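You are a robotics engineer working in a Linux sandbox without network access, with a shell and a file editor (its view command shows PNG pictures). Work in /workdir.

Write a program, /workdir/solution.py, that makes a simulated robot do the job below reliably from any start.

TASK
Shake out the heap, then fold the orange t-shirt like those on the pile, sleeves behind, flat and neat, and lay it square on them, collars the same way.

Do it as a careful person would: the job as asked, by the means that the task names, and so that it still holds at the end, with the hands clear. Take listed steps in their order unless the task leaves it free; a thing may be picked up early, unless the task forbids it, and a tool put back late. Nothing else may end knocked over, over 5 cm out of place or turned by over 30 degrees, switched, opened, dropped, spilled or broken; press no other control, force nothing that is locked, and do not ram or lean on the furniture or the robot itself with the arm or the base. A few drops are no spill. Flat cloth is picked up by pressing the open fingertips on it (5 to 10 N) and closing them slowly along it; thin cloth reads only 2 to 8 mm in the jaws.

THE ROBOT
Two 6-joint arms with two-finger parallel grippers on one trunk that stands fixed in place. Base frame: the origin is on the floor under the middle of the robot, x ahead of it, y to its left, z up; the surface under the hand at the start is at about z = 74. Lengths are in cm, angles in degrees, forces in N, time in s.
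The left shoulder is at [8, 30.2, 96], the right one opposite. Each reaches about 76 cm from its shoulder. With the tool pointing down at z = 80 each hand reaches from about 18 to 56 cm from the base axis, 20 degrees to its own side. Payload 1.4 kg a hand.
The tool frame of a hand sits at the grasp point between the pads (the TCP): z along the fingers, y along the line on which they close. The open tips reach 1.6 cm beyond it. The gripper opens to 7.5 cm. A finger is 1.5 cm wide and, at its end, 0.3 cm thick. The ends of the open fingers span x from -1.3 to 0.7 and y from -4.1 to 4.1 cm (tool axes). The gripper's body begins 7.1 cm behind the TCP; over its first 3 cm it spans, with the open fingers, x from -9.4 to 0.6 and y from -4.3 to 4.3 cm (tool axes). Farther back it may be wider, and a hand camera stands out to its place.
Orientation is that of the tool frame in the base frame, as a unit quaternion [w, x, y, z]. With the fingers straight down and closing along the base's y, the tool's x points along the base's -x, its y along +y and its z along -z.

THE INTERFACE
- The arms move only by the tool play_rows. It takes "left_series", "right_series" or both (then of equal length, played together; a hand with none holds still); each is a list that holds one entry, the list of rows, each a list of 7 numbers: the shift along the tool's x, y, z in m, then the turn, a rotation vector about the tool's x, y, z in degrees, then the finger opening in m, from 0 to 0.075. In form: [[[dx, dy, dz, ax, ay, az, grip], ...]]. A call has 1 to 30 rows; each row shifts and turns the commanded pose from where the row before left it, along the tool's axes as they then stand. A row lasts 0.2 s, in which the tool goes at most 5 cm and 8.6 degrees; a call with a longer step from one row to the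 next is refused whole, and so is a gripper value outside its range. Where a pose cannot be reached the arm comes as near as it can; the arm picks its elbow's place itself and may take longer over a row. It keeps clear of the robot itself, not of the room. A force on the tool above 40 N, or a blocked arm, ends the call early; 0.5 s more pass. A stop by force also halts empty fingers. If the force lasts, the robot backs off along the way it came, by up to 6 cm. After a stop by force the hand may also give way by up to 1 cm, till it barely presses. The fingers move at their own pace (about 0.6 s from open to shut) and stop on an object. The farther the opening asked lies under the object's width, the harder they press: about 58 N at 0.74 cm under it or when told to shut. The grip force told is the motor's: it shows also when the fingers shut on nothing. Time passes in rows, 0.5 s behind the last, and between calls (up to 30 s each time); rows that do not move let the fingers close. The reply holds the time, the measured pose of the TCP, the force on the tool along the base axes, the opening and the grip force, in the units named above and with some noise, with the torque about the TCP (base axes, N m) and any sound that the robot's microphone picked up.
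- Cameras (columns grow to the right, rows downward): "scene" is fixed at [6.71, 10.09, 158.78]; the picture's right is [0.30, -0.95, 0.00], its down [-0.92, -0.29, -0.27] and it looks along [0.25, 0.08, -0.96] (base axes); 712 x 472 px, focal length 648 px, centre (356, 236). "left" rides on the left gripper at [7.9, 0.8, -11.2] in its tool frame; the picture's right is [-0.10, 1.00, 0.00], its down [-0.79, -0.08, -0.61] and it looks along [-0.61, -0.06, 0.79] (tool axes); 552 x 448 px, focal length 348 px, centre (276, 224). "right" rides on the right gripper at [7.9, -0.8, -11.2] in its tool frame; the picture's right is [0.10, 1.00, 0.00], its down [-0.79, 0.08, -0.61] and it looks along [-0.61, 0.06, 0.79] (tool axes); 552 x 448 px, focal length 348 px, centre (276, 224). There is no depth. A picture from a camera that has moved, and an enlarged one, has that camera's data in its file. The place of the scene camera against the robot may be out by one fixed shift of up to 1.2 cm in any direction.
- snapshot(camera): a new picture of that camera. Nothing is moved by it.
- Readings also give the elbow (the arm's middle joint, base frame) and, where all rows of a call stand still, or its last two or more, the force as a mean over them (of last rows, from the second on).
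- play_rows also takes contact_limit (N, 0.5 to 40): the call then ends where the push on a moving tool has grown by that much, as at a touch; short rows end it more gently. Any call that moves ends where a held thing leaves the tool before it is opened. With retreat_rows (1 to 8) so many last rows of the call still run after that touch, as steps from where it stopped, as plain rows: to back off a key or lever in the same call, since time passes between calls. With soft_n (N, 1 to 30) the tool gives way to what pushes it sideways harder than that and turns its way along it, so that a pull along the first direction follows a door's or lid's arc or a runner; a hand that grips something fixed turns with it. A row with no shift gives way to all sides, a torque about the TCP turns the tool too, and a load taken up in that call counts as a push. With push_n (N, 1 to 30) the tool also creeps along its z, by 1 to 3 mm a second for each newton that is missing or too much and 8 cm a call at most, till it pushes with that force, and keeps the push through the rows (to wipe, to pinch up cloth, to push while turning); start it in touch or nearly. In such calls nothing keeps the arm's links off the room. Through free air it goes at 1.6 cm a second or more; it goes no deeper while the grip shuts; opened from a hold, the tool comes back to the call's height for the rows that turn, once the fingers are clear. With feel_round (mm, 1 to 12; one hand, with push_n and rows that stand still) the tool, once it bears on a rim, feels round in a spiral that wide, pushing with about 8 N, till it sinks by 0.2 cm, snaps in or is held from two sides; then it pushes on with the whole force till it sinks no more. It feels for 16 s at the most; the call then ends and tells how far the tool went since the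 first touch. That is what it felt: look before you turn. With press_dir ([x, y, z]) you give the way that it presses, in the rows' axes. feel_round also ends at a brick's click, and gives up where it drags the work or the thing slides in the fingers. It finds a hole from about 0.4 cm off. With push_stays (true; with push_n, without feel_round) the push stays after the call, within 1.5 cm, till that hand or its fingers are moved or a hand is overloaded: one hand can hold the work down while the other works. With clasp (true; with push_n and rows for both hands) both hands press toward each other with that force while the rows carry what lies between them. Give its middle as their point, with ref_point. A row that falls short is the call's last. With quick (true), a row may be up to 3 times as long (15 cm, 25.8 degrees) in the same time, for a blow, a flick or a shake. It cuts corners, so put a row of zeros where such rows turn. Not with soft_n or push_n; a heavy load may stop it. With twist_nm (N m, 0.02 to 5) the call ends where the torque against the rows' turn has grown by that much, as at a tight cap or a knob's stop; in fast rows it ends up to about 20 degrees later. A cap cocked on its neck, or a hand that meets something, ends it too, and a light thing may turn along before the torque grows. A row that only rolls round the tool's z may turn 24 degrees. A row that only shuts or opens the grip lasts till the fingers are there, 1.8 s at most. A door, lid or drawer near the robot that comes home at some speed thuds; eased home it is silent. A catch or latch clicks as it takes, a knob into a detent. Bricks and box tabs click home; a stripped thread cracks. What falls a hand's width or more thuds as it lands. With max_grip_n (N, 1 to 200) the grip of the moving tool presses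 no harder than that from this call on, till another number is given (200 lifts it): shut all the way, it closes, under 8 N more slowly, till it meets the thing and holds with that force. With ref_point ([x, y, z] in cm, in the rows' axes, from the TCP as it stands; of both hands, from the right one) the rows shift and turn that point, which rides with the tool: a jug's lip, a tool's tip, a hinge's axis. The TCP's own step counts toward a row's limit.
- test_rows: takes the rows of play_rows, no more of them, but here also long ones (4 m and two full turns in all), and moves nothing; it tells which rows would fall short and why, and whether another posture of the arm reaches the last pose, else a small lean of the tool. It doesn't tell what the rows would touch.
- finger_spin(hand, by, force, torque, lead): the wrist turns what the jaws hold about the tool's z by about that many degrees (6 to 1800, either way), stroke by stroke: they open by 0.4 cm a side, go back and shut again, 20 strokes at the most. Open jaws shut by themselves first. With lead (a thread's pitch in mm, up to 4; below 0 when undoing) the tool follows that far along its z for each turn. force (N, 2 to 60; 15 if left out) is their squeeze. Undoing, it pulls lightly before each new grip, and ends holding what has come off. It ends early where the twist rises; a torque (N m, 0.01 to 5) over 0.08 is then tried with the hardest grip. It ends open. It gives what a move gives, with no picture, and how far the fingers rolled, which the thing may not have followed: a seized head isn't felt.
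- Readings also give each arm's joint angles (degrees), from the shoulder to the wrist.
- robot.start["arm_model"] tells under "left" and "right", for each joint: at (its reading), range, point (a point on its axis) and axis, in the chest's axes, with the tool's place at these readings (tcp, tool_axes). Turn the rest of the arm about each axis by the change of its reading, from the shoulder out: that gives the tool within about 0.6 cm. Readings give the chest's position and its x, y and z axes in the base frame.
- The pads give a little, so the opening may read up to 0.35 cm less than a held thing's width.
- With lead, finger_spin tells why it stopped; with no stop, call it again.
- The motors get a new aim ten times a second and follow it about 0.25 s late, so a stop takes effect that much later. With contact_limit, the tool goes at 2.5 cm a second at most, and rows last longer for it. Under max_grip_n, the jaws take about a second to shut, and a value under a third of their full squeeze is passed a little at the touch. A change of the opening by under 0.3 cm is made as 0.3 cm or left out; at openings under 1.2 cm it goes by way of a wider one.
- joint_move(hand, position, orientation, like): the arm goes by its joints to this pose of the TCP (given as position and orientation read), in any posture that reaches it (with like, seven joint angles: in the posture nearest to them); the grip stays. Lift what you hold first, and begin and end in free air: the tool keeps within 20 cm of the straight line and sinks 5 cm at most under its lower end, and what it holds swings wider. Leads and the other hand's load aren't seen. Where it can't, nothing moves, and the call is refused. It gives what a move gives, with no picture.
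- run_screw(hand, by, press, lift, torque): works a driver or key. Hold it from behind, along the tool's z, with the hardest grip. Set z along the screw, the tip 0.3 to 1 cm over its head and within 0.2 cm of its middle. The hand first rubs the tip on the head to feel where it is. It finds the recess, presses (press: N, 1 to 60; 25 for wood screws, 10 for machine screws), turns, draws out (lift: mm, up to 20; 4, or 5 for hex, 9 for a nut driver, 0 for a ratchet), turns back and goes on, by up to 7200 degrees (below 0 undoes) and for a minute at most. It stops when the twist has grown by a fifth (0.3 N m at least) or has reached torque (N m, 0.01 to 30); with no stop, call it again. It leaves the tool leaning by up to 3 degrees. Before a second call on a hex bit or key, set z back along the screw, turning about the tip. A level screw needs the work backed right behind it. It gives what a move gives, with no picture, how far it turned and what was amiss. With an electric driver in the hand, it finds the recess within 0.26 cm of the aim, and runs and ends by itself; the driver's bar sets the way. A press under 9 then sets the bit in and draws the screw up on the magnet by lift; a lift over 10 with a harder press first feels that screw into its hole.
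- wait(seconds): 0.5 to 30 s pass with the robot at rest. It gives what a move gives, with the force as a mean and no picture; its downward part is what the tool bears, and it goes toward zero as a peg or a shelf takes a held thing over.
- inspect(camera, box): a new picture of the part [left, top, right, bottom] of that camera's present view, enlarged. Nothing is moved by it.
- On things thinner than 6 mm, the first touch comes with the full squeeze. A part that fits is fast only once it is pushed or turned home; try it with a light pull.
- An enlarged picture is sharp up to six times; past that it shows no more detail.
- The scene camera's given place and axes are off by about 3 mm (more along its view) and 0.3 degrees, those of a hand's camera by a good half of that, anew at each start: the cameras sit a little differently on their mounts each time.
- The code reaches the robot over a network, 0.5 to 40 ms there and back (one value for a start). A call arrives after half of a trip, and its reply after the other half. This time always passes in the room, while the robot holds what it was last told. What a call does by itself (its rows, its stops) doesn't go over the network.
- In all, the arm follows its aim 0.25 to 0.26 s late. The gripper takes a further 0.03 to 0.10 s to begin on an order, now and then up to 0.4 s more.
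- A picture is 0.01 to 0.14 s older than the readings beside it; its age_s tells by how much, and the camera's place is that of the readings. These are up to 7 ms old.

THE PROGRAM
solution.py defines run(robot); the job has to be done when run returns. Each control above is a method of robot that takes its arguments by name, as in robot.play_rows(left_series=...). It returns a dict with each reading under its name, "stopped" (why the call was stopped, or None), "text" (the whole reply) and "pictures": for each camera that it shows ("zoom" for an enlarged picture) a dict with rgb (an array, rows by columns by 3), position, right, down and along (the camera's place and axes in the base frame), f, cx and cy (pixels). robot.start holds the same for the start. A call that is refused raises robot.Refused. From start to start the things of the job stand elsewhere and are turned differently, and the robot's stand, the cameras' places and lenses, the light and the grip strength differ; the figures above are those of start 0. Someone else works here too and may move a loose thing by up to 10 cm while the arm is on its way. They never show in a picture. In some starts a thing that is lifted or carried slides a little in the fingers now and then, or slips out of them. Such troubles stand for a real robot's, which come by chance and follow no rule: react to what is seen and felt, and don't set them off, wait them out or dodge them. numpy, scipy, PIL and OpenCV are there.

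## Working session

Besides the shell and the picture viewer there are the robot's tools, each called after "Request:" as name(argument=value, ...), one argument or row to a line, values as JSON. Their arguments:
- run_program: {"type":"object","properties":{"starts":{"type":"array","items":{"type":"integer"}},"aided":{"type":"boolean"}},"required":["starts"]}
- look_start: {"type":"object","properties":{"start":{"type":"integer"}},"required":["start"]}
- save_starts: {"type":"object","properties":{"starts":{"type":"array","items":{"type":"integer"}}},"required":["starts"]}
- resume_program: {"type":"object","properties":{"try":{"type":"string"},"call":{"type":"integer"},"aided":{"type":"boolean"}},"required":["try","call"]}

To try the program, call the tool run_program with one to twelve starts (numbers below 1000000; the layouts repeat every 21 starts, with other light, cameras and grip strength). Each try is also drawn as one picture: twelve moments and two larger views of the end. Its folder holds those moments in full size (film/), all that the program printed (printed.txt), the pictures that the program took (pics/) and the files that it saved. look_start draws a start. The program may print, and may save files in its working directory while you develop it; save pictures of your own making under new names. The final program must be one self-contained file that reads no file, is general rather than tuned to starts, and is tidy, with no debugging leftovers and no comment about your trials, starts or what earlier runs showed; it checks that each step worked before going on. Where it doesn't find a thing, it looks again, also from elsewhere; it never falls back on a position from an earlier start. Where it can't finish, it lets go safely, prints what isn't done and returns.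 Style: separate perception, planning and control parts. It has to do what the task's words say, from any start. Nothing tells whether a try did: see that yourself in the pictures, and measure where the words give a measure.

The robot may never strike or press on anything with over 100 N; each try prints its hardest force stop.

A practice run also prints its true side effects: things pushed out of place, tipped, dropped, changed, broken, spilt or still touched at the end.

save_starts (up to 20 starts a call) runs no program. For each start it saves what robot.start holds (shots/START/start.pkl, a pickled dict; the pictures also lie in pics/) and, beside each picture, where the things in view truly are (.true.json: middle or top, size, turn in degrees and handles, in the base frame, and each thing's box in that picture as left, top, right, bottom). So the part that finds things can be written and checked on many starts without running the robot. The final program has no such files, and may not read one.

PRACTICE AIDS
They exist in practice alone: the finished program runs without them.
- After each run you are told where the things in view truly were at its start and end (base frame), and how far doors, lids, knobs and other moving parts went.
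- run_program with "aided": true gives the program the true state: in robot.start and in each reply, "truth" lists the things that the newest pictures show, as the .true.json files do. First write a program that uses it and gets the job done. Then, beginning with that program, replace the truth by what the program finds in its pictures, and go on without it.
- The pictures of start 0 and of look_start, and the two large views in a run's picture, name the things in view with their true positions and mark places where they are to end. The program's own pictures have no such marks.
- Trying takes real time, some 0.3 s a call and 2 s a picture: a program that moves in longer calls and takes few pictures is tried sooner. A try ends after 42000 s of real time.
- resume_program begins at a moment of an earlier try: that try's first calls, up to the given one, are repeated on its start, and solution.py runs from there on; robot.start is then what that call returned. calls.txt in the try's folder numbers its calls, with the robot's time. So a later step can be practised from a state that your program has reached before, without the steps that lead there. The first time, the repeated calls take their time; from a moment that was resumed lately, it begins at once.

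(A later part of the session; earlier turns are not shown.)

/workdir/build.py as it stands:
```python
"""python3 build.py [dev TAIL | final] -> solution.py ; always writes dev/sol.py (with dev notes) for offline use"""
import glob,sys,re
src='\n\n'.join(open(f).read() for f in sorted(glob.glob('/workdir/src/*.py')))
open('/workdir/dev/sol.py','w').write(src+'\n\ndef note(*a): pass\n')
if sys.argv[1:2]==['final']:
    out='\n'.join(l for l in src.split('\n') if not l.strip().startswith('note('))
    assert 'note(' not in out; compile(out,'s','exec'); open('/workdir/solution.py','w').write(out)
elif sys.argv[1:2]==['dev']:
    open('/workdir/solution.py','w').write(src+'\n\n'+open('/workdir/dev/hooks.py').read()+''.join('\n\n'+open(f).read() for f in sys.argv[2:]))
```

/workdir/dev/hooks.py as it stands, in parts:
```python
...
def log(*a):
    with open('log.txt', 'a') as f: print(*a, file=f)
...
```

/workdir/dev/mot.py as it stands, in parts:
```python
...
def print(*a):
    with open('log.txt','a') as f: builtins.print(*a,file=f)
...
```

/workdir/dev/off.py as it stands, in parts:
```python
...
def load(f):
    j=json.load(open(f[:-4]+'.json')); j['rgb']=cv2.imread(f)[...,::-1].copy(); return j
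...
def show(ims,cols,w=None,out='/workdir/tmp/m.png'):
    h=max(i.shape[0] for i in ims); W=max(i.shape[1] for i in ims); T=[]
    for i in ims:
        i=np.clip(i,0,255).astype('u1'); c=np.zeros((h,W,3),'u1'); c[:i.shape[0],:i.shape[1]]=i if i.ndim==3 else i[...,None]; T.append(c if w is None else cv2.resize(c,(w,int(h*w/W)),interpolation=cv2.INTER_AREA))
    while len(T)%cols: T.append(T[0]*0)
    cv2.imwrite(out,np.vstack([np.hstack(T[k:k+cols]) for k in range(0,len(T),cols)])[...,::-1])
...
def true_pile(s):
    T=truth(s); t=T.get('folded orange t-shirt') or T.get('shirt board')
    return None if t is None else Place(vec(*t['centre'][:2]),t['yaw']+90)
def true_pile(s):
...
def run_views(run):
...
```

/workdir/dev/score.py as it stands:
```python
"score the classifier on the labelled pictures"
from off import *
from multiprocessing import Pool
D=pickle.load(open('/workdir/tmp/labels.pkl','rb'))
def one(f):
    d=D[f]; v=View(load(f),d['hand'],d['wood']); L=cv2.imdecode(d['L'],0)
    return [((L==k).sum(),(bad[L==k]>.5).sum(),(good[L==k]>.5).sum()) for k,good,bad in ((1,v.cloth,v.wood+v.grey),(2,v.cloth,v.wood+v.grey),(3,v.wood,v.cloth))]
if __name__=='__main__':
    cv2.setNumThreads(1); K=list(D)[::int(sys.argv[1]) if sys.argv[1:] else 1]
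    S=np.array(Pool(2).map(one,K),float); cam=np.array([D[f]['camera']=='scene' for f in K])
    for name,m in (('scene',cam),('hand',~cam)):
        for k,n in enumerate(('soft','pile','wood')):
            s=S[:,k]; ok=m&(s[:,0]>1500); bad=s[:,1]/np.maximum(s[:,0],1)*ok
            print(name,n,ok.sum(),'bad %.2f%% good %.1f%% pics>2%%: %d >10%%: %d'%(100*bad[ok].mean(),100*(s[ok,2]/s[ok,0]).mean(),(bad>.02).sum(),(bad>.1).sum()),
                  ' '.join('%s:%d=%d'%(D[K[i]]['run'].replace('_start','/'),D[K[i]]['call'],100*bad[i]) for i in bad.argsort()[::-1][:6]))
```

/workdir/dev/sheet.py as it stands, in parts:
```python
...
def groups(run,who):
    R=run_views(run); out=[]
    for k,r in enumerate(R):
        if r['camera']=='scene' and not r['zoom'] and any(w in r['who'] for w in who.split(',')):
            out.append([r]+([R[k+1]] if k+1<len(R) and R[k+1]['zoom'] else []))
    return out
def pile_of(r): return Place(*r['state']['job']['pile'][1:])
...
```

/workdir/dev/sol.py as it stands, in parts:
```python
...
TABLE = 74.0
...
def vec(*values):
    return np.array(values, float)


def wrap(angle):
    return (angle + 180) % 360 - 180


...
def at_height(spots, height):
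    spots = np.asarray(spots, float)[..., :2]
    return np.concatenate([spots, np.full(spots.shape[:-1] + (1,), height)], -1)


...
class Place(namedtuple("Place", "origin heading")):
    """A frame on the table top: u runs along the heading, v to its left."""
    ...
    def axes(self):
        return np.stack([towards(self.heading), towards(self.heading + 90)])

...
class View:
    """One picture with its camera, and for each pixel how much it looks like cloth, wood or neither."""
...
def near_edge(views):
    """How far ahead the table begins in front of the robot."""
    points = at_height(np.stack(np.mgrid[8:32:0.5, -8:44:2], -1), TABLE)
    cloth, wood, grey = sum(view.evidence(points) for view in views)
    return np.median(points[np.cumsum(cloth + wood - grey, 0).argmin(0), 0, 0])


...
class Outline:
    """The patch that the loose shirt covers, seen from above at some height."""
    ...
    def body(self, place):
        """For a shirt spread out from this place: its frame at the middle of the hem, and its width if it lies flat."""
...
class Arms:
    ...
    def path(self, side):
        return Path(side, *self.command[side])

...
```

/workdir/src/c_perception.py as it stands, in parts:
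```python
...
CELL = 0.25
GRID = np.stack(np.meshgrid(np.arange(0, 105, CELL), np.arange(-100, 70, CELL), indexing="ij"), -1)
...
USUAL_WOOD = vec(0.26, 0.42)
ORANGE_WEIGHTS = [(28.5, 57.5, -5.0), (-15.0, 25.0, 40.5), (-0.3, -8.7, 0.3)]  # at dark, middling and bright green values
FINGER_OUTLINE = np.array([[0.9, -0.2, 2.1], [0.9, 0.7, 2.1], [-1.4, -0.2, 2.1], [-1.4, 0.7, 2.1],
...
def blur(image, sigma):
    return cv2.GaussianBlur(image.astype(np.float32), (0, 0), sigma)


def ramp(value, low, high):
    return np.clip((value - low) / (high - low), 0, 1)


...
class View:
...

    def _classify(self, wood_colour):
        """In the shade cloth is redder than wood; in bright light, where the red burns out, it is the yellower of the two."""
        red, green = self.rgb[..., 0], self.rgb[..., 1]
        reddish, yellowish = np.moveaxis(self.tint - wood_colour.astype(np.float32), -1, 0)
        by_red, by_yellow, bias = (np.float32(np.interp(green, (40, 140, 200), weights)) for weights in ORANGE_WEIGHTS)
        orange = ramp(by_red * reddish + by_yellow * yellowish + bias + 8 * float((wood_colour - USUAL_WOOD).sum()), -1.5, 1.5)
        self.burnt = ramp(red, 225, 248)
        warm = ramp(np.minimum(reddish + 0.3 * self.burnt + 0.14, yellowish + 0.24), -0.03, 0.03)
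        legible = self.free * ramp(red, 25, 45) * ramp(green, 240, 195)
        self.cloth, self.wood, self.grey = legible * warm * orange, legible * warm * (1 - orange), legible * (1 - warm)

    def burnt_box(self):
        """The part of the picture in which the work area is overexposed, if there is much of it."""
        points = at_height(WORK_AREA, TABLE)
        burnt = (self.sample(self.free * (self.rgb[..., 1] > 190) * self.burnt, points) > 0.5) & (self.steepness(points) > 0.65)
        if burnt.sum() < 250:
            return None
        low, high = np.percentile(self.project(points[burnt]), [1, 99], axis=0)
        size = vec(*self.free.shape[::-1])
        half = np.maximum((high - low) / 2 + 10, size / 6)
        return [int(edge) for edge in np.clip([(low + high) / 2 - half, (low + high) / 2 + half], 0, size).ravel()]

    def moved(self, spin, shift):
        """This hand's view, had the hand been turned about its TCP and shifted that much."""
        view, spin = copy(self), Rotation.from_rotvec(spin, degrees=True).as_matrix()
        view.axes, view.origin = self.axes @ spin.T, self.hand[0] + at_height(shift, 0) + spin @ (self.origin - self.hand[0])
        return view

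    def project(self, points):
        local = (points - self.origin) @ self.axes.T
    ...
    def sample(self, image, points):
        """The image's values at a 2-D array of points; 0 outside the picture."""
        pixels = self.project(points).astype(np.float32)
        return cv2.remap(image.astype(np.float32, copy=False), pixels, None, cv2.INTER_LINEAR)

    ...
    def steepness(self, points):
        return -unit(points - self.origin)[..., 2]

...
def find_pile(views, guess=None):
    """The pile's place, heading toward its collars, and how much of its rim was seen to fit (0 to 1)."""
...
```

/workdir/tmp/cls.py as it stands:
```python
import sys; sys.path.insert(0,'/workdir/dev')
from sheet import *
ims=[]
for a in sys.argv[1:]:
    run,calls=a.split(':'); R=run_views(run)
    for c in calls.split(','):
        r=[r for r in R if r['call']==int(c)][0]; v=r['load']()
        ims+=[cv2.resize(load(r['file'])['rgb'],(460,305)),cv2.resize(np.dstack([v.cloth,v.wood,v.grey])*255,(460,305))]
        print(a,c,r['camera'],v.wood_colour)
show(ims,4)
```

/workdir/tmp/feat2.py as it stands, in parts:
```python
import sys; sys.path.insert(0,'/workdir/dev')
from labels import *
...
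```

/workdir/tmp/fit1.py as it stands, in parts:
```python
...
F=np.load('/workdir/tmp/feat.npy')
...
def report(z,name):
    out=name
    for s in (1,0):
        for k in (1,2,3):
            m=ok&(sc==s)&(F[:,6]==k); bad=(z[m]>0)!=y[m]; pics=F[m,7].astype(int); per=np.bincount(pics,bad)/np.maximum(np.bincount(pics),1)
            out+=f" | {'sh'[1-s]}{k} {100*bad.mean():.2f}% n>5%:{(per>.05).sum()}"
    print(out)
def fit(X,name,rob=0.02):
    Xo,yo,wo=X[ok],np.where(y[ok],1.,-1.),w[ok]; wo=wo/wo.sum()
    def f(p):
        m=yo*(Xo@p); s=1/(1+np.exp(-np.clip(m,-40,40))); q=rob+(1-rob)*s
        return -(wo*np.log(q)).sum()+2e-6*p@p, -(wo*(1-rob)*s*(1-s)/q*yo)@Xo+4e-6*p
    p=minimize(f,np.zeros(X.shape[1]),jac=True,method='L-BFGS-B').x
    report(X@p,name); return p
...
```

```bash
cd /workdir; cat > tmp/fit3.py <<'E'
from fit1 import *
import fit1
knots=(40,140,200); H=np.stack([np.interp(G,knots,e) for e in np.eye(3)],1); X=np.hstack([H*red[:,None],H*yel[:,None],H,(F[:,3:5]-(.26,.42)).sum(1,keepdims=True)])
p=fit(X,'base'); print(p); z=X@p
for name,g in (('x2',F[:,12]),('x3.5',F[:,14])):
  for wt in (3,5,7):
    for c in (.3,.4):
        report(z-wt*(g-c),f'{name} {wt} {c}')
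for k in (1,2,3):
    for s in (1,0):
        m=ok&(F[:,6]==k)&(sc==s); print(k,s,np.percentile(z[m],[1,5,25,50,75,95,99]),np.percentile(F[m,12],[5,50,95]))
E
cd tmp; python3 fit3.py
```

```text
base | s1 0.33% n>5%:0 | s2 2.21% n>5%:42 | s3 0.89% n>5%:18 | h1 1.84% n>5%:9 | h2 1.17% n>5%:6 | h3 1.22% n>5%:14
[ 30.35  58.46  -3.13 -16.28  24.02  39.33  -0.31  -8.56   0.57   8.03]
x2 3 0.3 | s1 0.37% n>5%:0 | s2 1.93% n>5%:24 | s3 0.55% n>5%:13 | h1 1.27% n>5%:7 | h2 0.76% n>5%:5 | h3 0.43% n>5%:6
x2 3 0.4 | s1 0.32% n>5%:0 | s2 1.80% n>5%:19 | s3 0.58% n>5%:13 | h1 1.10% n>5%:5 | h2 0.59% n>5%:3 | h3 0.58% n>5%:7
x2 5 0.3 | s1 0.43% n>5%:0 | s2 1.84% n>5%:20 | s3 0.52% n>5%:13 | h1 1.28% n>5%:5 | h2 0.58% n>5%:4 | h3 0.19% n>5%:3
x2 5 0.4 | s1 0.33% n>5%:0 | s2 1.69% n>5%:13 | s3 0.56% n>5%:13 | h1 0.94% n>5%:3 | h2 0.37% n>5%:2 | h3 0.33% n>5%:7
x2 7 0.3 | s1 0.56% n>5%:0 | s2 1.79% n>5%:15 | s3 0.51% n>5%:13 | h1 1.44% n>5%:5 | h2 0.51% n>5%:4 | h3 0.17% n>5%:3
x2 7 0.4 | s1 0.41% n>5%:0 | s2 1.60% n>5%:11 | s3 0.56% n>5%:13 | h1 1.02% n>5%:4 | h2 0.26% n>5%:2 | h3 0.24% n>5%:5
x3.5 3 0.3 | s1 0.34% n>5%:0 | s2 1.90% n>5%:26 | s3 0.54% n>5%:13 | h1 1.20% n>5%:7 | h2 0.72% n>5%:3 | h3 0.51% n>5%:7
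x3.5 3 0.4 | s1 0.32% n>5%:0 | s2 1.82% n>5%:22 | s3 0.58% n>5%:13 | h1 1.06% n>5%:4 | h2 0.55% n>5%:2 | h3 0.66% n>5%:9
x3.5 5 0.3 | s1 0.34% n>5%:0 | s2 1.81% n>5%:23 | s3 0.51% n>5%:13 | h1 1.10% n>5%:3 | h2 0.51% n>5%:2 | h3 0.21% n>5%:4
x3.5 5 0.4 | s1 0.28% n>5%:0 | s2 1.72% n>5%:18 | s3 0.54% n>5%:13 | h1 0.86% n>5%:3 | h2 0.31% n>5%:2 | h3 0.42% n>5%:7
x3.5 7 0.3 | s1 0.43% n>5%:0 | s2 1.75% n>5%:19 | s3 0.50% n>5%:13 | h1 1.23% n>5%:4 | h2 0.38% n>5%:2 | h3 0.18% n>5%:3
x3.5 7 0.4 | s1 0.31% n>5%:0 | s2 1.64% n>5%:13 | s3 0.53% n>5%:13 | h1 0.82% n>5%:3 | h2 0.24% n>5%:2 | h3 0.25% n>5%:5
1 1 [ 2.3   4.72  6.51  7.53  8.34  9.46 10.12] [-0.45 -0.    0.47]
1 0 [-0.99  1.27  3.98  5.82  7.33  9.36 11.09] [-0.52  0.02  0.53]
2 1 [-5.48  0.93  4.87  7.14  8.63 10.09 10.99] [-0.56 -0.19  0.22]
2 0 [-0.26  1.95  5.52  8.02  9.48 11.3  11.89] [-0.31 -0.06  0.27]
3 1 [-13.22 -11.1   -8.3   -6.52  -4.5   -2.24  -0.21] [0.51 0.79 0.87]
3 0 [-13.58 -10.84  -7.79  -5.96  -4.23  -2.     0.23] [0.3  0.66 0.85]
```

```bash
cd /workdir; python3 - <<'E'
p='src/c_perception.py'; s=open(p).read()
a=s.index('    def _classify'); b=s.index('    def burnt_box')
s=s[:a]+'''    def _classify(self, wood_colour):
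        """In the shade cloth is redder than wood; in bright light, where the red burns out, it is the yellower of the two."""
        red, green = self.rgb[..., 0], self.rgb[..., 1]
        reddish, yellowish = np.moveaxis(self.tint - wood_colour.astype(np.float32), -1, 0)
        self.burnt = ramp(red, 225, 248)
        warm = ramp(np.minimum(reddish + 0.3 * self.burnt + 0.14, yellowish + 0.24), -0.03, 0.03)
        legible = self.free * ramp(red, 25, 45) * ramp(green, 240, 195)
        by_red, by_yellow, bias = (np.float32(np.interp(green, (40, 140, 200), weights)) for weights in ORANGE_WEIGHTS)
        orange = by_red * reddish + by_yellow * yellowish + bias + 8 * float((wood_colour - USUAL_WOOD).sum())
        orange = ramp(orange - 5 * self._grain(legible * warm), -1.5, 1.5)
        self.cloth, self.wood, self.grey = legible * warm * orange, legible * warm * (1 - orange), legible * (1 - warm)

    def _grain(self, warm):
        """For each pixel whether stripes run along the table's length round it: above 0 on wood, below 0 on smooth cloth."""
        points, cell = at_height(GRID[::2, ::2], TABLE), 2 * CELL
        weight = (self.sample(warm, points) > 0.3) * (self.steepness(points) > 0.45)
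        blue = self.sample(np.log(blur(self.rgb[..., 2], 1.0) + 14), points)

        def mean(values, radius):
            return blur(values * weight, radius / cell) / (blur(weight, radius / cell) + 1e-4)

        across, along = np.square(np.gradient(mean(blue, 0.5) - mean(blue, 1.3)))
        grain = mean((across - along) / np.maximum(across + along, 0.012 ** 2) - 0.37, 2.5)
        corners = np.float32([[0, 0], [1, 0], [1, 1], [0, 1]]) * 40 + (160, 120)
        local = (points[corners[:, 1].astype(int), corners[:, 0].astype(int)] - self.origin) @ self.axes.T
        mapping = cv2.getPerspectiveTransform(np.float32(corners), np.float32(self.centre + self.focal * local[:, :2] / local[:, 2:]))
        return cv2.warpPerspective(np.float32(grain), mapping, self.free.shape[::-1])

'''+s[b:]
s=s.replace("[(28.5, 57.5, -5.0), (-15.0, 25.0, 40.5), (-0.3, -8.7, 0.3)]","[(30.0, 58.5, -3.0), (-15.0, 24.0, 39.5), (-0.3, -8.6, 0.6)]")
open(p,'w').write(s)
E
python3 build.py; cd dev; time python3 score.py 1; cd ..;  rm -f tmp/m.png; python3 tmp/cls.py 042_start80:3,6 042_start77:101 042_start79:111 042_start85:71,76 042_start84:64,68
```

```text
scene soft 54 bad 0.38% good 99.6% pics>2%: 4 >10%: 0 041/74:84=4 042/78:111=4 042/84:64=2 042/85:72=2 042/79:92=1 042/85:71=1
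scene pile 358 bad 1.28% good 98.3% pics>2%: 40 >10%: 8 042/79:265=100 042/81:205=44 042/81:206=40 041/74:130=40 042/86:184=38 042/84:159=28
scene wood 551 bad 0.49% good 98.4% pics>2%: 18 >10%: 9 042/79:203=28 042/81:206=27 042/82:118=26 042/87:90=24 041/74:130=19 042/81:205=19
hand soft 52 bad 1.81% good 97.9% pics>2%: 13 >10%: 2 042/79:118=13 042/84:69=12 042/85:76=9 042/83:67=6 042/86:190=6 042/85:77=5
hand pile 86 bad 0.48% good 98.0% pics>2%: 4 >10%: 1 042/80:6=13 042/80:5=6 041/66:5=6 042/77:110=5 041/65:6=1 038/58:80=1
hand wood 235 bad 0.21% good 87.6% pics>2%: 7 >10%: 2 038/55:61=14 042/79:249=12 042/77:101=6 042/85:60=4 042/81:208=3 042/79:217=2
042_start80:3,6 3 scene [0.3 0.4]
042_start80:3,6 6 right [0.3 0.5]
042_start77:101 101 right [0.2 0.4]
042_start79:111 111 scene [0.3 0.4]
042_start85:71,76 71 scene [0.3 0.5]
042_start85:71,76 76 left [0.3 0.5]
042_start84:64,68 64 scene [0.3 0.4]
042_start84:64,68 68 left [0.2 0.4]
real	0m21.194s
user	0m31.689s
sys	0m8.948s
```

View /workdir/tmp/m.png

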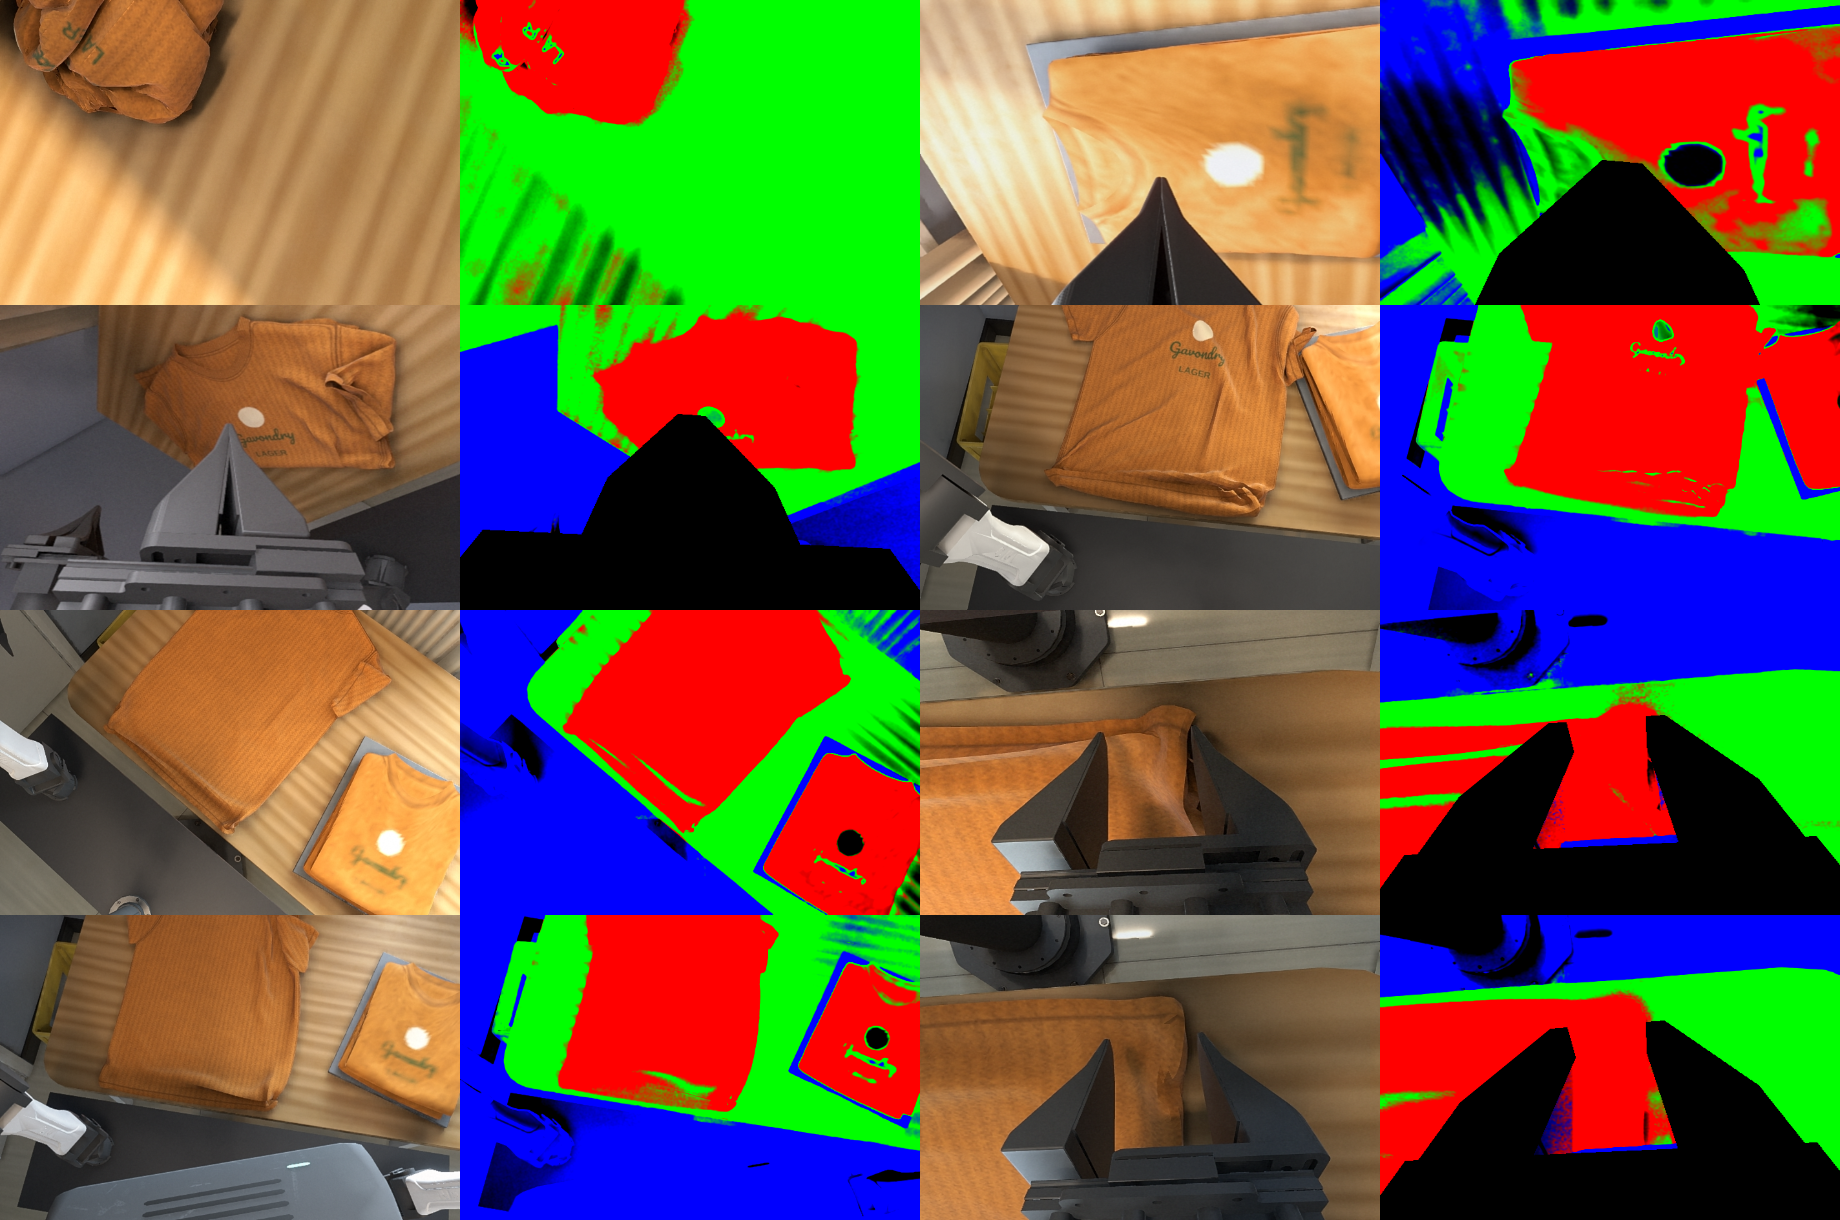

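```bash
cd /workdir; cat > tmp/edge.py <<'E'
import sys; sys.path.insert(0,'/workdir/dev')
from sheet import *
import sol
_g=View._grain
def col(a): return cv2.applyColorMap(np.uint8(np.clip((a+8)/16,0,1)*255),cv2.COLORMAP_TURBO)[...,::-1]
def score(v):
    reddish, yellowish = np.moveaxis(v.tint - v.wood_colour.astype(np.float32), -1, 0)
    a,b,c=(np.interp(v.rgb[...,1], (40, 140, 200), w) for w in ORANGE_WEIGHTS)
    return a*reddish+b*yellowish+c+8*(v.wood_colour-USUAL_WOOD).sum()
ims=[]
for a in sys.argv[1:]:
    run,calls=a.split(':'); R=run_views(run)
    for c in calls.split(','):
        r=[r for r in R if r['call']==int(c)][0]; v=r['load'](); s=score(v); g=v._grain(v.cloth+v.wood)
        ims+=[cv2.resize(x,(600,400)) for x in (load(r['file'])['rgb'],col(s).copy(),col(-10*g).copy())]
bar=col(np.tile(np.linspace(-8,8,600),(30,1))).copy()
for x in (-6,-4,-2,0,2,4,6): cv2.putText(bar,'|%d'%x,(int((x+8)/16*600),20),0,.6,(0,0,0),2)
ims[1][:30]=bar
show(ims,3)
E
rm -f tmp/m.png; python3 tmp/edge.py 042_start85:71,76 042_start84:64
```

```text
(no output)
```

View /workdir/tmp/m.png

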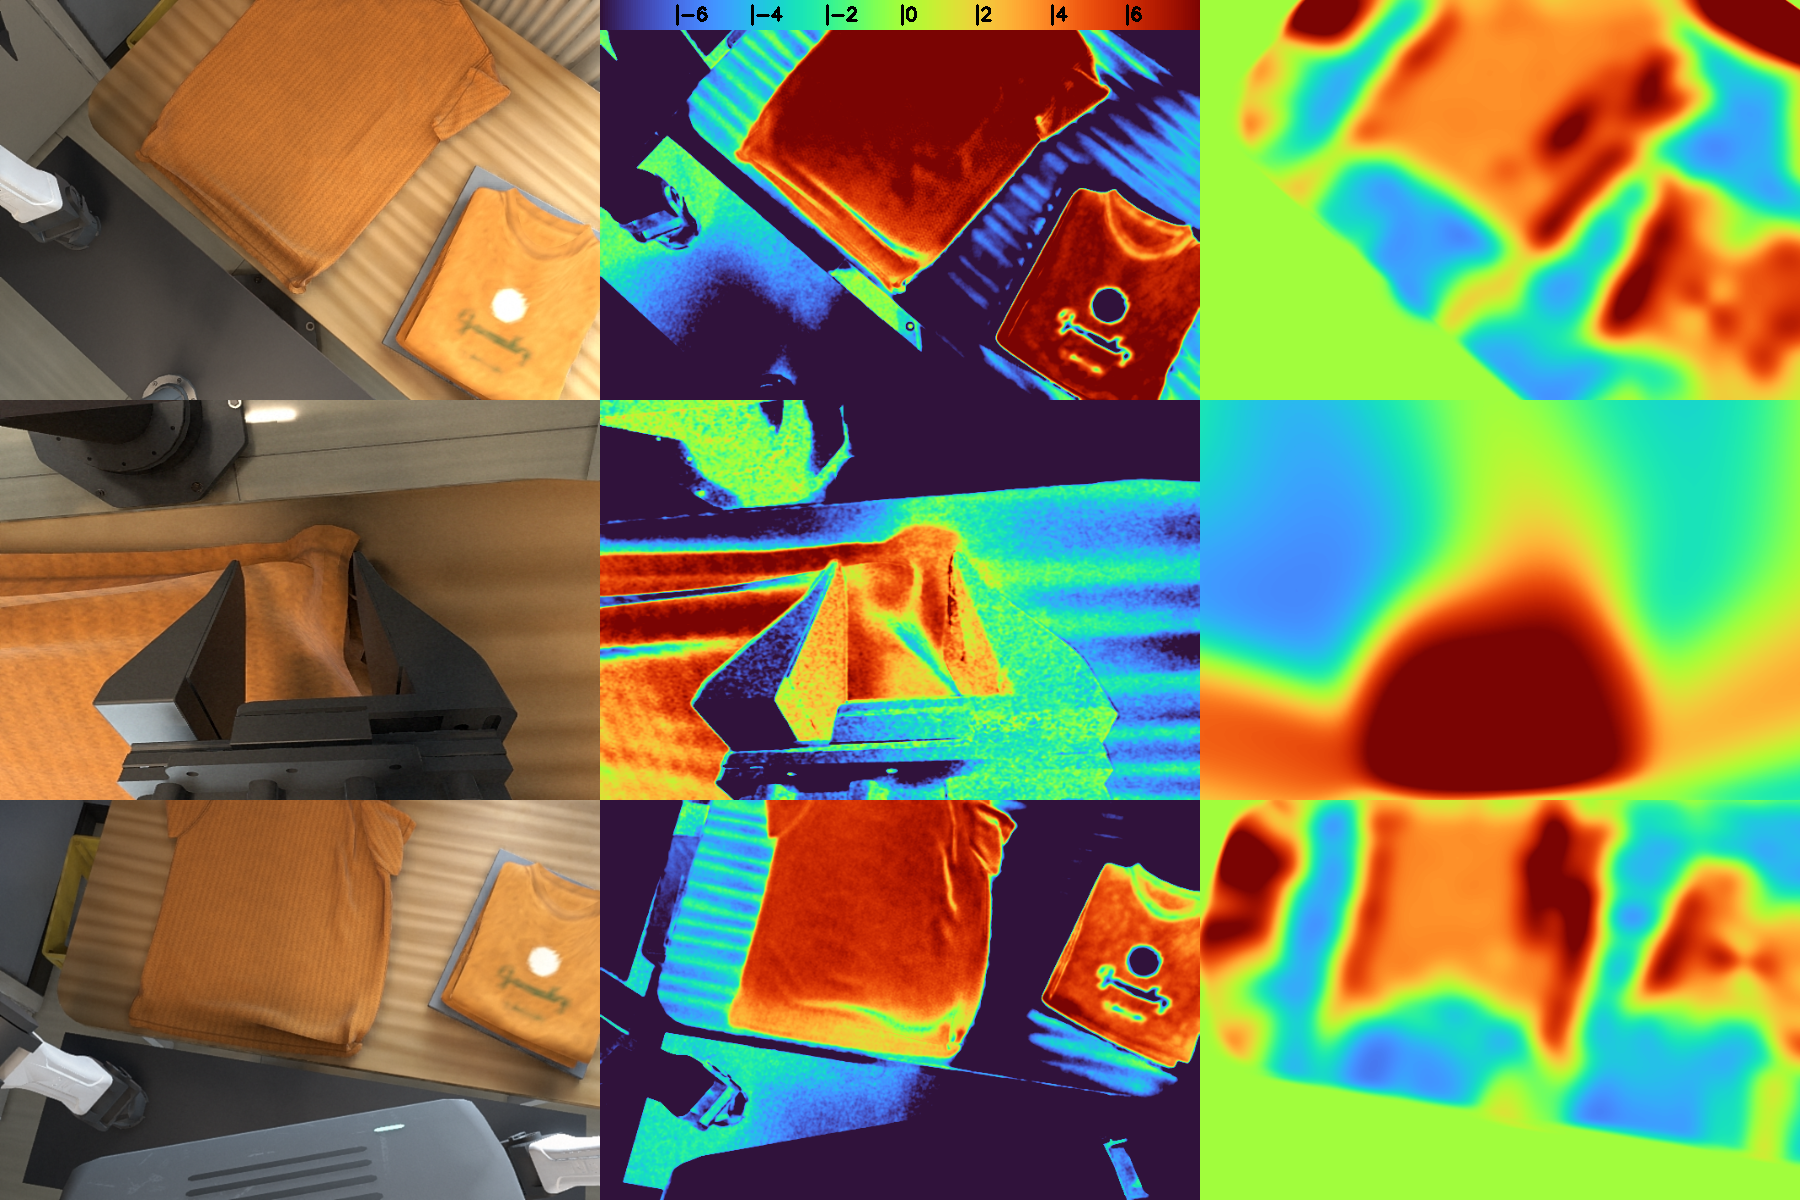

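```bash
cd /workdir; python3 - <<'E'
p='src/c_perception.py'; s=open(p).read()
s=s.replace("orange = ramp(orange - 5 * self._grain(legible * warm), -1.5, 1.5)","orange = ramp(orange - (1 + 6 * ramp(green, 135, 175)) * self._grain(legible * warm), -1.5, 1.5)")
s=s.replace("grain = mean((across - along) / np.maximum(across + along, 0.012 ** 2) - 0.37, 2.5)","grain = np.maximum(mean((across - along) / np.maximum(across + along, 0.012 ** 2) - 0.35, 2.5), -0.35)")
s=s.replace("(-0.3, -8.6, 0.6)","(-0.7, -9.1, 0.6)")
open(p,'w').write(s)
E
python3 build.py; cd dev; time python3 score.py 1; cd ..; rm -f tmp/m.png; cd dev; python3 sheet.py 'survey<spread' 042_start7{6,7,8,9} 042_start8{1,2,3,4,5,6,7}
```

```text
scene soft 54 bad 0.42% good 99.6% pics>2%: 5 >10%: 0 041/74:84=5 042/78:111=4 042/79:92=2 042/84:64=2 042/85:72=2 042/77:82=1
scene pile 358 bad 1.32% good 98.3% pics>2%: 40 >10%: 8 042/79:265=100 042/81:205=44 042/81:206=40 041/74:130=40 042/86:184=38 042/84:159=30
scene wood 551 bad 0.49% good 98.4% pics>2%: 17 >10%: 9 042/79:203=28 042/81:206=27 042/82:118=26 042/87:90=23 041/74:130=19 042/81:205=19
hand soft 52 bad 2.93% good 96.6% pics>2%: 19 >10%: 3 042/79:118=13 042/84:69=13 042/85:76=10 042/86:67=9 042/87:144=9 042/78:118=9
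hand pile 86 bad 0.56% good 97.9% pics>2%: 8 >10%: 1 042/80:6=10 042/77:110=8 041/66:5=6 042/80:5=5 042/81:176=3 042/81:177=3
hand wood 235 bad 0.41% good 87.4% pics>2%: 5 >10%: 4 042/85:60=32 042/81:208=21 038/55:61=14 042/79:249=11 042/77:101=7 042/79:217=1
real	0m21.435s
user	0m32.333s
sys	0m9.083s
```

View /workdir/tmp/m.png

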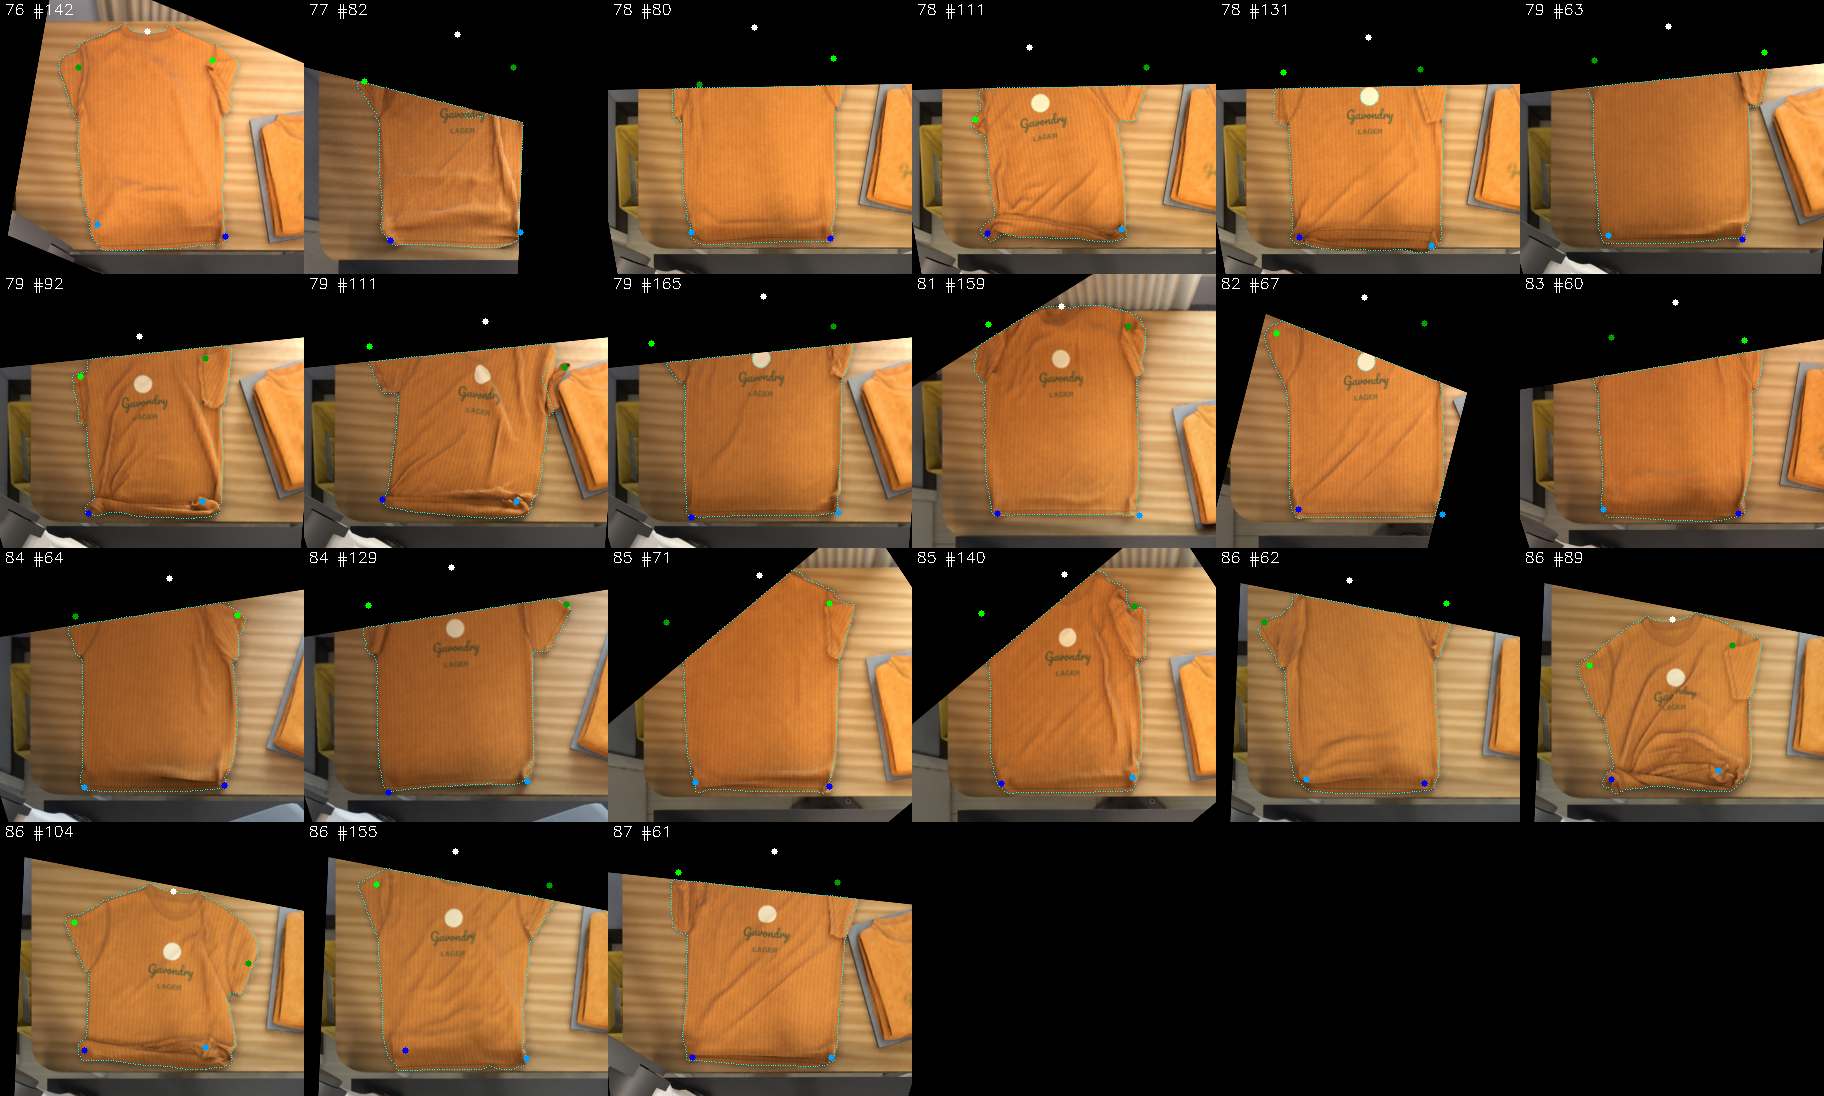

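```bash
cd /workdir; cat > tmp/regress.py <<'E'
import sys; sys.path.insert(0,'/workdir/dev')
from sheet import *
from multiprocessing import Pool
def one(run):
    s=int(run.split('start')[1]); R=run_views(run); T=true_pile(s); out=f'{s}:'
    V=[]
    for r in R:
        if 'fit_pile' not in r['who'] and 'look' not in r['who']: break
        V.append(r['load']())
        if r['camera']=='right' and not (R[len(V)]['zoom'] if len(V)<len(R) else 0): break
    p,q=find_pile(V); out+=f' pile {T.local(p.origin)} {wrap(p.heading-T.heading):.1f} q{q:.2f} n{len(V)} edge {near_edge(V[:1])}'
    for g in groups(run,'survey<spread'):
        try:
            o=Outline([r['load']() for r in g],pile_of(g[0])); b,w=o.body(Place(vec(24,16),0.)); out+=f' | w {w if w is None else round(w,1)}'
        except Trouble as e: out+=' | T'
    return out
if __name__=='__main__':
    cv2.setNumThreads(1)
    runs=[os.path.basename(d) for pre in sys.argv[1:] for d in sorted(glob.glob(f'/workdir/runs/{pre}_start*'))]
    print('\n'.join(Pool(2).map(one,[r for r in runs if int(r.split('start')[1])%21!=12])))
E
time python3 tmp/regress.py 038 041 042; grep -h "body" runs/042_start*/log.txt | awk '{print $3}' | tr '\n' ' '; rm -f tmp/m.png;  python3 tmp/edge.py 042_start85:60 042_start86:67
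```

```text
43.88 44.3 46.08 40.69 46.06 46.61 40.68 44.41 46.8 45.81 45.8 45.8 46.09 46.57 46.05 44.8 44.88 48.82 50.6 44.05 46.43 multiprocessing.pool.RemoteTraceback: 
"""
Traceback (most recent call last):
  File "/workdir/tmp/regress.py", line 11, in one
    p,q=find_pile(V); out+=f' pile {T.local(p.origin)} {wrap(p.heading-T.heading):.1f} q{q:.2f} n{len(V)} edge {near_edge(V[:1])}'
                                    ^^^^^^^
AttributeError: 'NoneType' object has no attribute 'local'
"""

The above exception was the direct cause of the following exception:

Traceback (most recent call last):
  File "/workdir/tmp/regress.py", line 20, in <module>
    print('\n'.join(Pool(2).map(one,[r for r in runs if int(r.split('start')[1])%21!=12])))
                    ~~~~~~~~~~~^^^^^^^^^^^^^^^^^^^^^^^^^^^^^^^^^^^^^^^^^^^^^^^^^^^^^^^^^^
AttributeError: 'NoneType' object has no attribute 'local'

real	0m15.357s
user	0m29.119s
sys	0m0.860s
```

View /workdir/tmp/m.png

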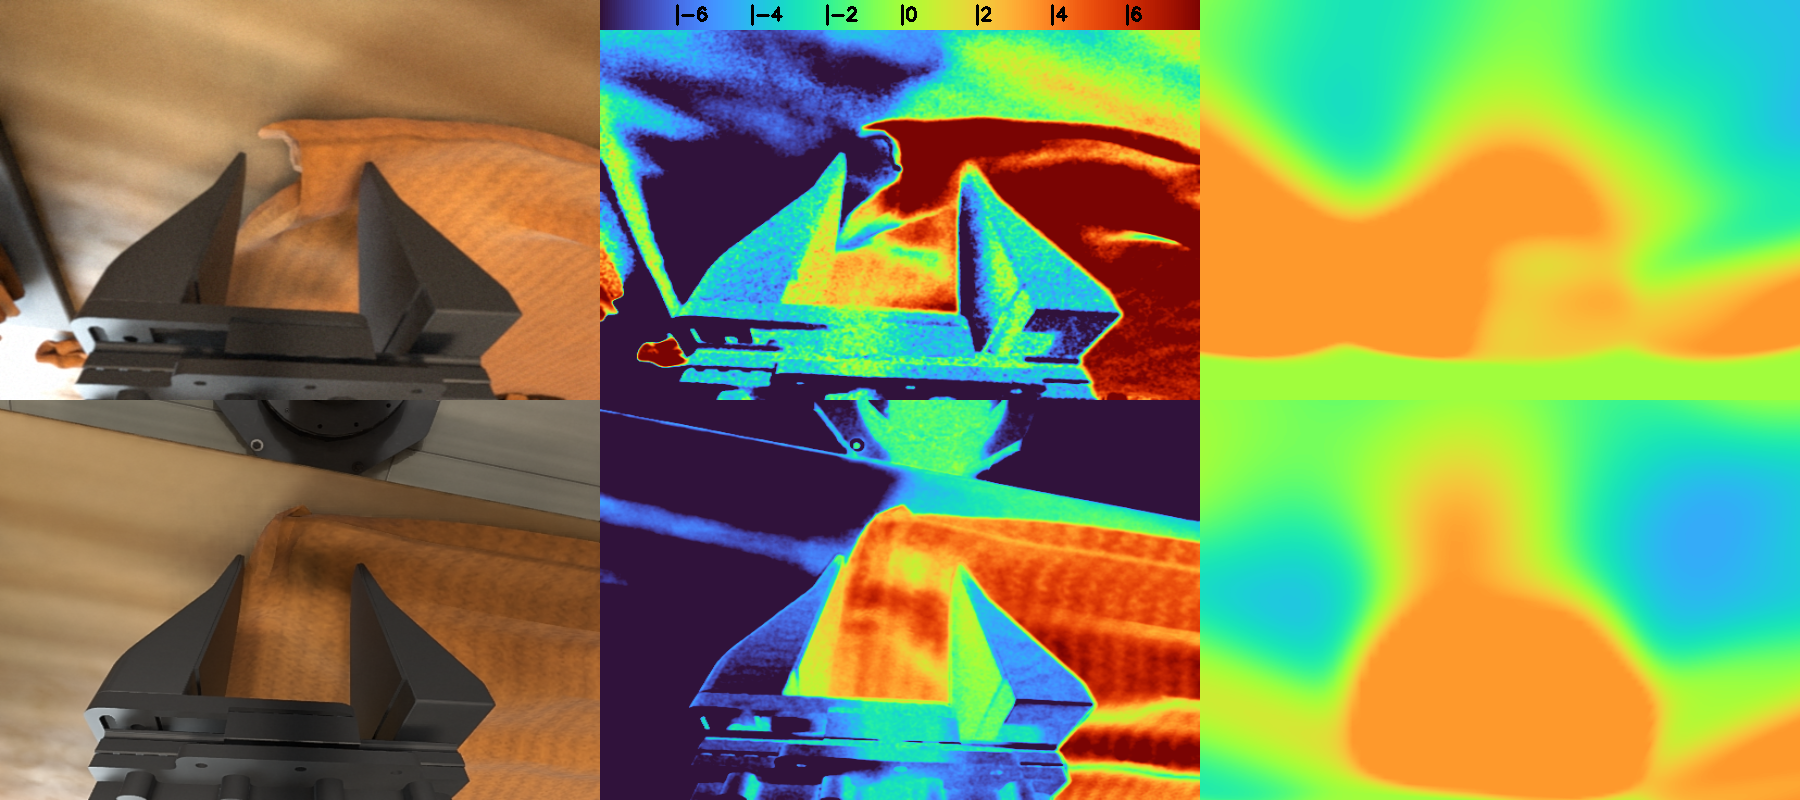

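```bash
cd /workdir; python3 - <<'E'
p='src/c_perception.py'; s=open(p).read()
s=s.replace("""        orange = ramp(orange - (1 + 6 * ramp(green, 135, 175)) * self._grain(legible * warm), -1.5, 1.5)
""","""        bright = ramp(green, 135, 175)
        usual = np.median(np.append(orange[(orange > 2) & (legible * warm > 0.5) & (bright < 0.5)], np.full(2000, 5)))
        orange = ramp(orange - (1 - bright) * np.clip(0.5 * usual - 3, -0.6, 2) - (1 + 6 * bright) * self._grain(legible * warm), -1.5, 1.5)
""")
open(p,'w').write(s)
p='tmp/regress.py'; s=open(p).read()
s=s.replace("T=true_pile(s);","T=true_pile(s) or Place(vec(0,0),0);")
open(p,'w').write(s)
E
python3 build.py; cd dev; python3 score.py 1; cd ..; time python3 tmp/regress.py 038 041 042
```

```text
scene soft 54 bad 0.47% good 99.5% pics>2%: 5 >10%: 0 041/74:84=5 042/78:111=4 042/85:72=2 042/79:92=2 042/84:64=2 042/85:71=1
scene pile 358 bad 1.33% good 98.2% pics>2%: 40 >10%: 8 042/79:265=100 042/81:205=44 042/81:206=40 041/74:130=40 042/86:184=39 042/84:159=30
scene wood 551 bad 0.47% good 98.4% pics>2%: 17 >10%: 9 042/79:203=28 042/81:206=27 042/82:118=26 042/87:90=23 041/74:130=19 042/81:205=18
hand soft 52 bad 2.36% good 97.3% pics>2%: 17 >10%: 2 042/79:118=13 042/84:69=10 042/85:76=9 042/86:190=8 042/85:77=7 042/85:146=7
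hand pile 86 bad 0.61% good 97.9% pics>2%: 8 >10%: 2 042/77:110=10 042/80:6=10 041/66:5=6 042/80:5=5 042/81:176=3 042/82:104=3
hand wood 235 bad 0.32% good 87.5% pics>2%: 5 >10%: 3 042/81:208=25 038/55:61=15 042/79:249=11 042/77:101=9 042/85:60=2 042/79:217=1
42: pile [0.3 0.2] -1.6 q0.69 n3 edge 20.0
43: pile [-0.6  1.2] -1.6 q0.82 n3 edge 18.5
45: pile [0.5 1.1] -2.0 q0.65 n4 edge 19.5
47: pile [0.2 0.3] -1.1 q0.58 n2 edge 17.5
48: pile [ 50.6 -34.7] -9.2 q0.77 n2 edge 18.75
49: pile [-1.   0.2] -1.9 q0.72 n3 edge 16.5
51: pile [-1.   0.4] -1.2 q0.68 n3 edge 18.5
53: pile [0.2 0.3] -0.5 q0.66 n2 edge 19.0
55: pile [-1.4 -0.4] -1.9 q0.89 n3 edge 18.0
58: pile [-0.7 -0.7] -1.3 q0.72 n2 edge 19.0
60: pile [-2.1  0.2] -0.8 q0.73 n2 edge 16.5
61: pile [0.4 0.4] -0.6 q0.83 n4 edge 19.5
63: pile [-0.5  0.4] -2.4 q0.39 n3 edge 19.5
64: pile [0.4 0.2] -2.5 q0.68 n2 edge 19.5 | w None
65: pile [-0.3 -0.3] -1.8 q0.73 n4 edge 19.5 | w None
66: pile [-0.8 -0. ] -2.6 q0.44 n3 edge 19.0
67: pile [ 0.9 -0.8] -0.7 q0.39 n3 edge 20.0 | w 46.0
68: pile [-2.1  0.3] 1.2 q0.46 n4 edge 14.5 | w None | w None
69: pile [ 51.4 -35.6] -10.8 q0.53 n2 edge 20.0 | T
70: pile [-1.3  0. ] -1.2 q0.84 n2 edge 16.5 | w 43.9
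71: pile [-1.8  0.4] 3.0 q0.45 n3 edge 15.0
72: pile [0.7 0.2] -1.1 q0.60 n2 edge 20.0 | w None
73: pile [-0.6  0.3] -1.4 q0.82 n3 edge 24.0 | w 45.6
74: pile [-0.8  0.3] -1.8 q0.86 n2 edge 18.5 | w 45.8 | w None | w 45.8
76: pile [-0.4  0.2] -2.8 q0.83 n3 edge 19.0 | w None
77: pile [ 0.4 -0.6] -2.7 q0.48 n3 edge 16.0 | w None
78: pile [1.2 0.2] -1.7 q0.74 n3 edge 19.5 | w 45.1 | w None | w 45.1
79: pile [-0.2 -0.1] -1.1 q0.78 n3 edge 19.5 | w 46.4 | w None | w 44.2 | w 46.3
80: pile [ 44.9 -36.3] -3.7 q0.37 n4 edge 15.0
81: pile [-1.2  1. ] -2.2 q0.79 n3 edge 15.5 | w 45.1
82: pile [-0.1 -0.3] -0.5 q0.49 n3 edge 19.5 | w 45.6
83: pile [ 47.6 -35.3] -9.4 q0.60 n2 edge 19.0 | w 45.1
84: pile [0.2 0.3] -2.6 q0.53 n2 edge 20.0 | w 45.1 | w 46.1
85: pile [-0.4 -0.7] -2.1 q0.81 n4 edge 19.5 | w 45.6 | w 44.3
86: pile [-0.  0.] -2.7 q0.72 n3 edge 19.0 | w 44.2 | w None | w None | w None
87: pile [-0.5  0.5] -2.6 q0.65 n2 edge 19.0 | w 46.2
real	0m22.278s
user	0m37.942s
sys	0m1.197s
```

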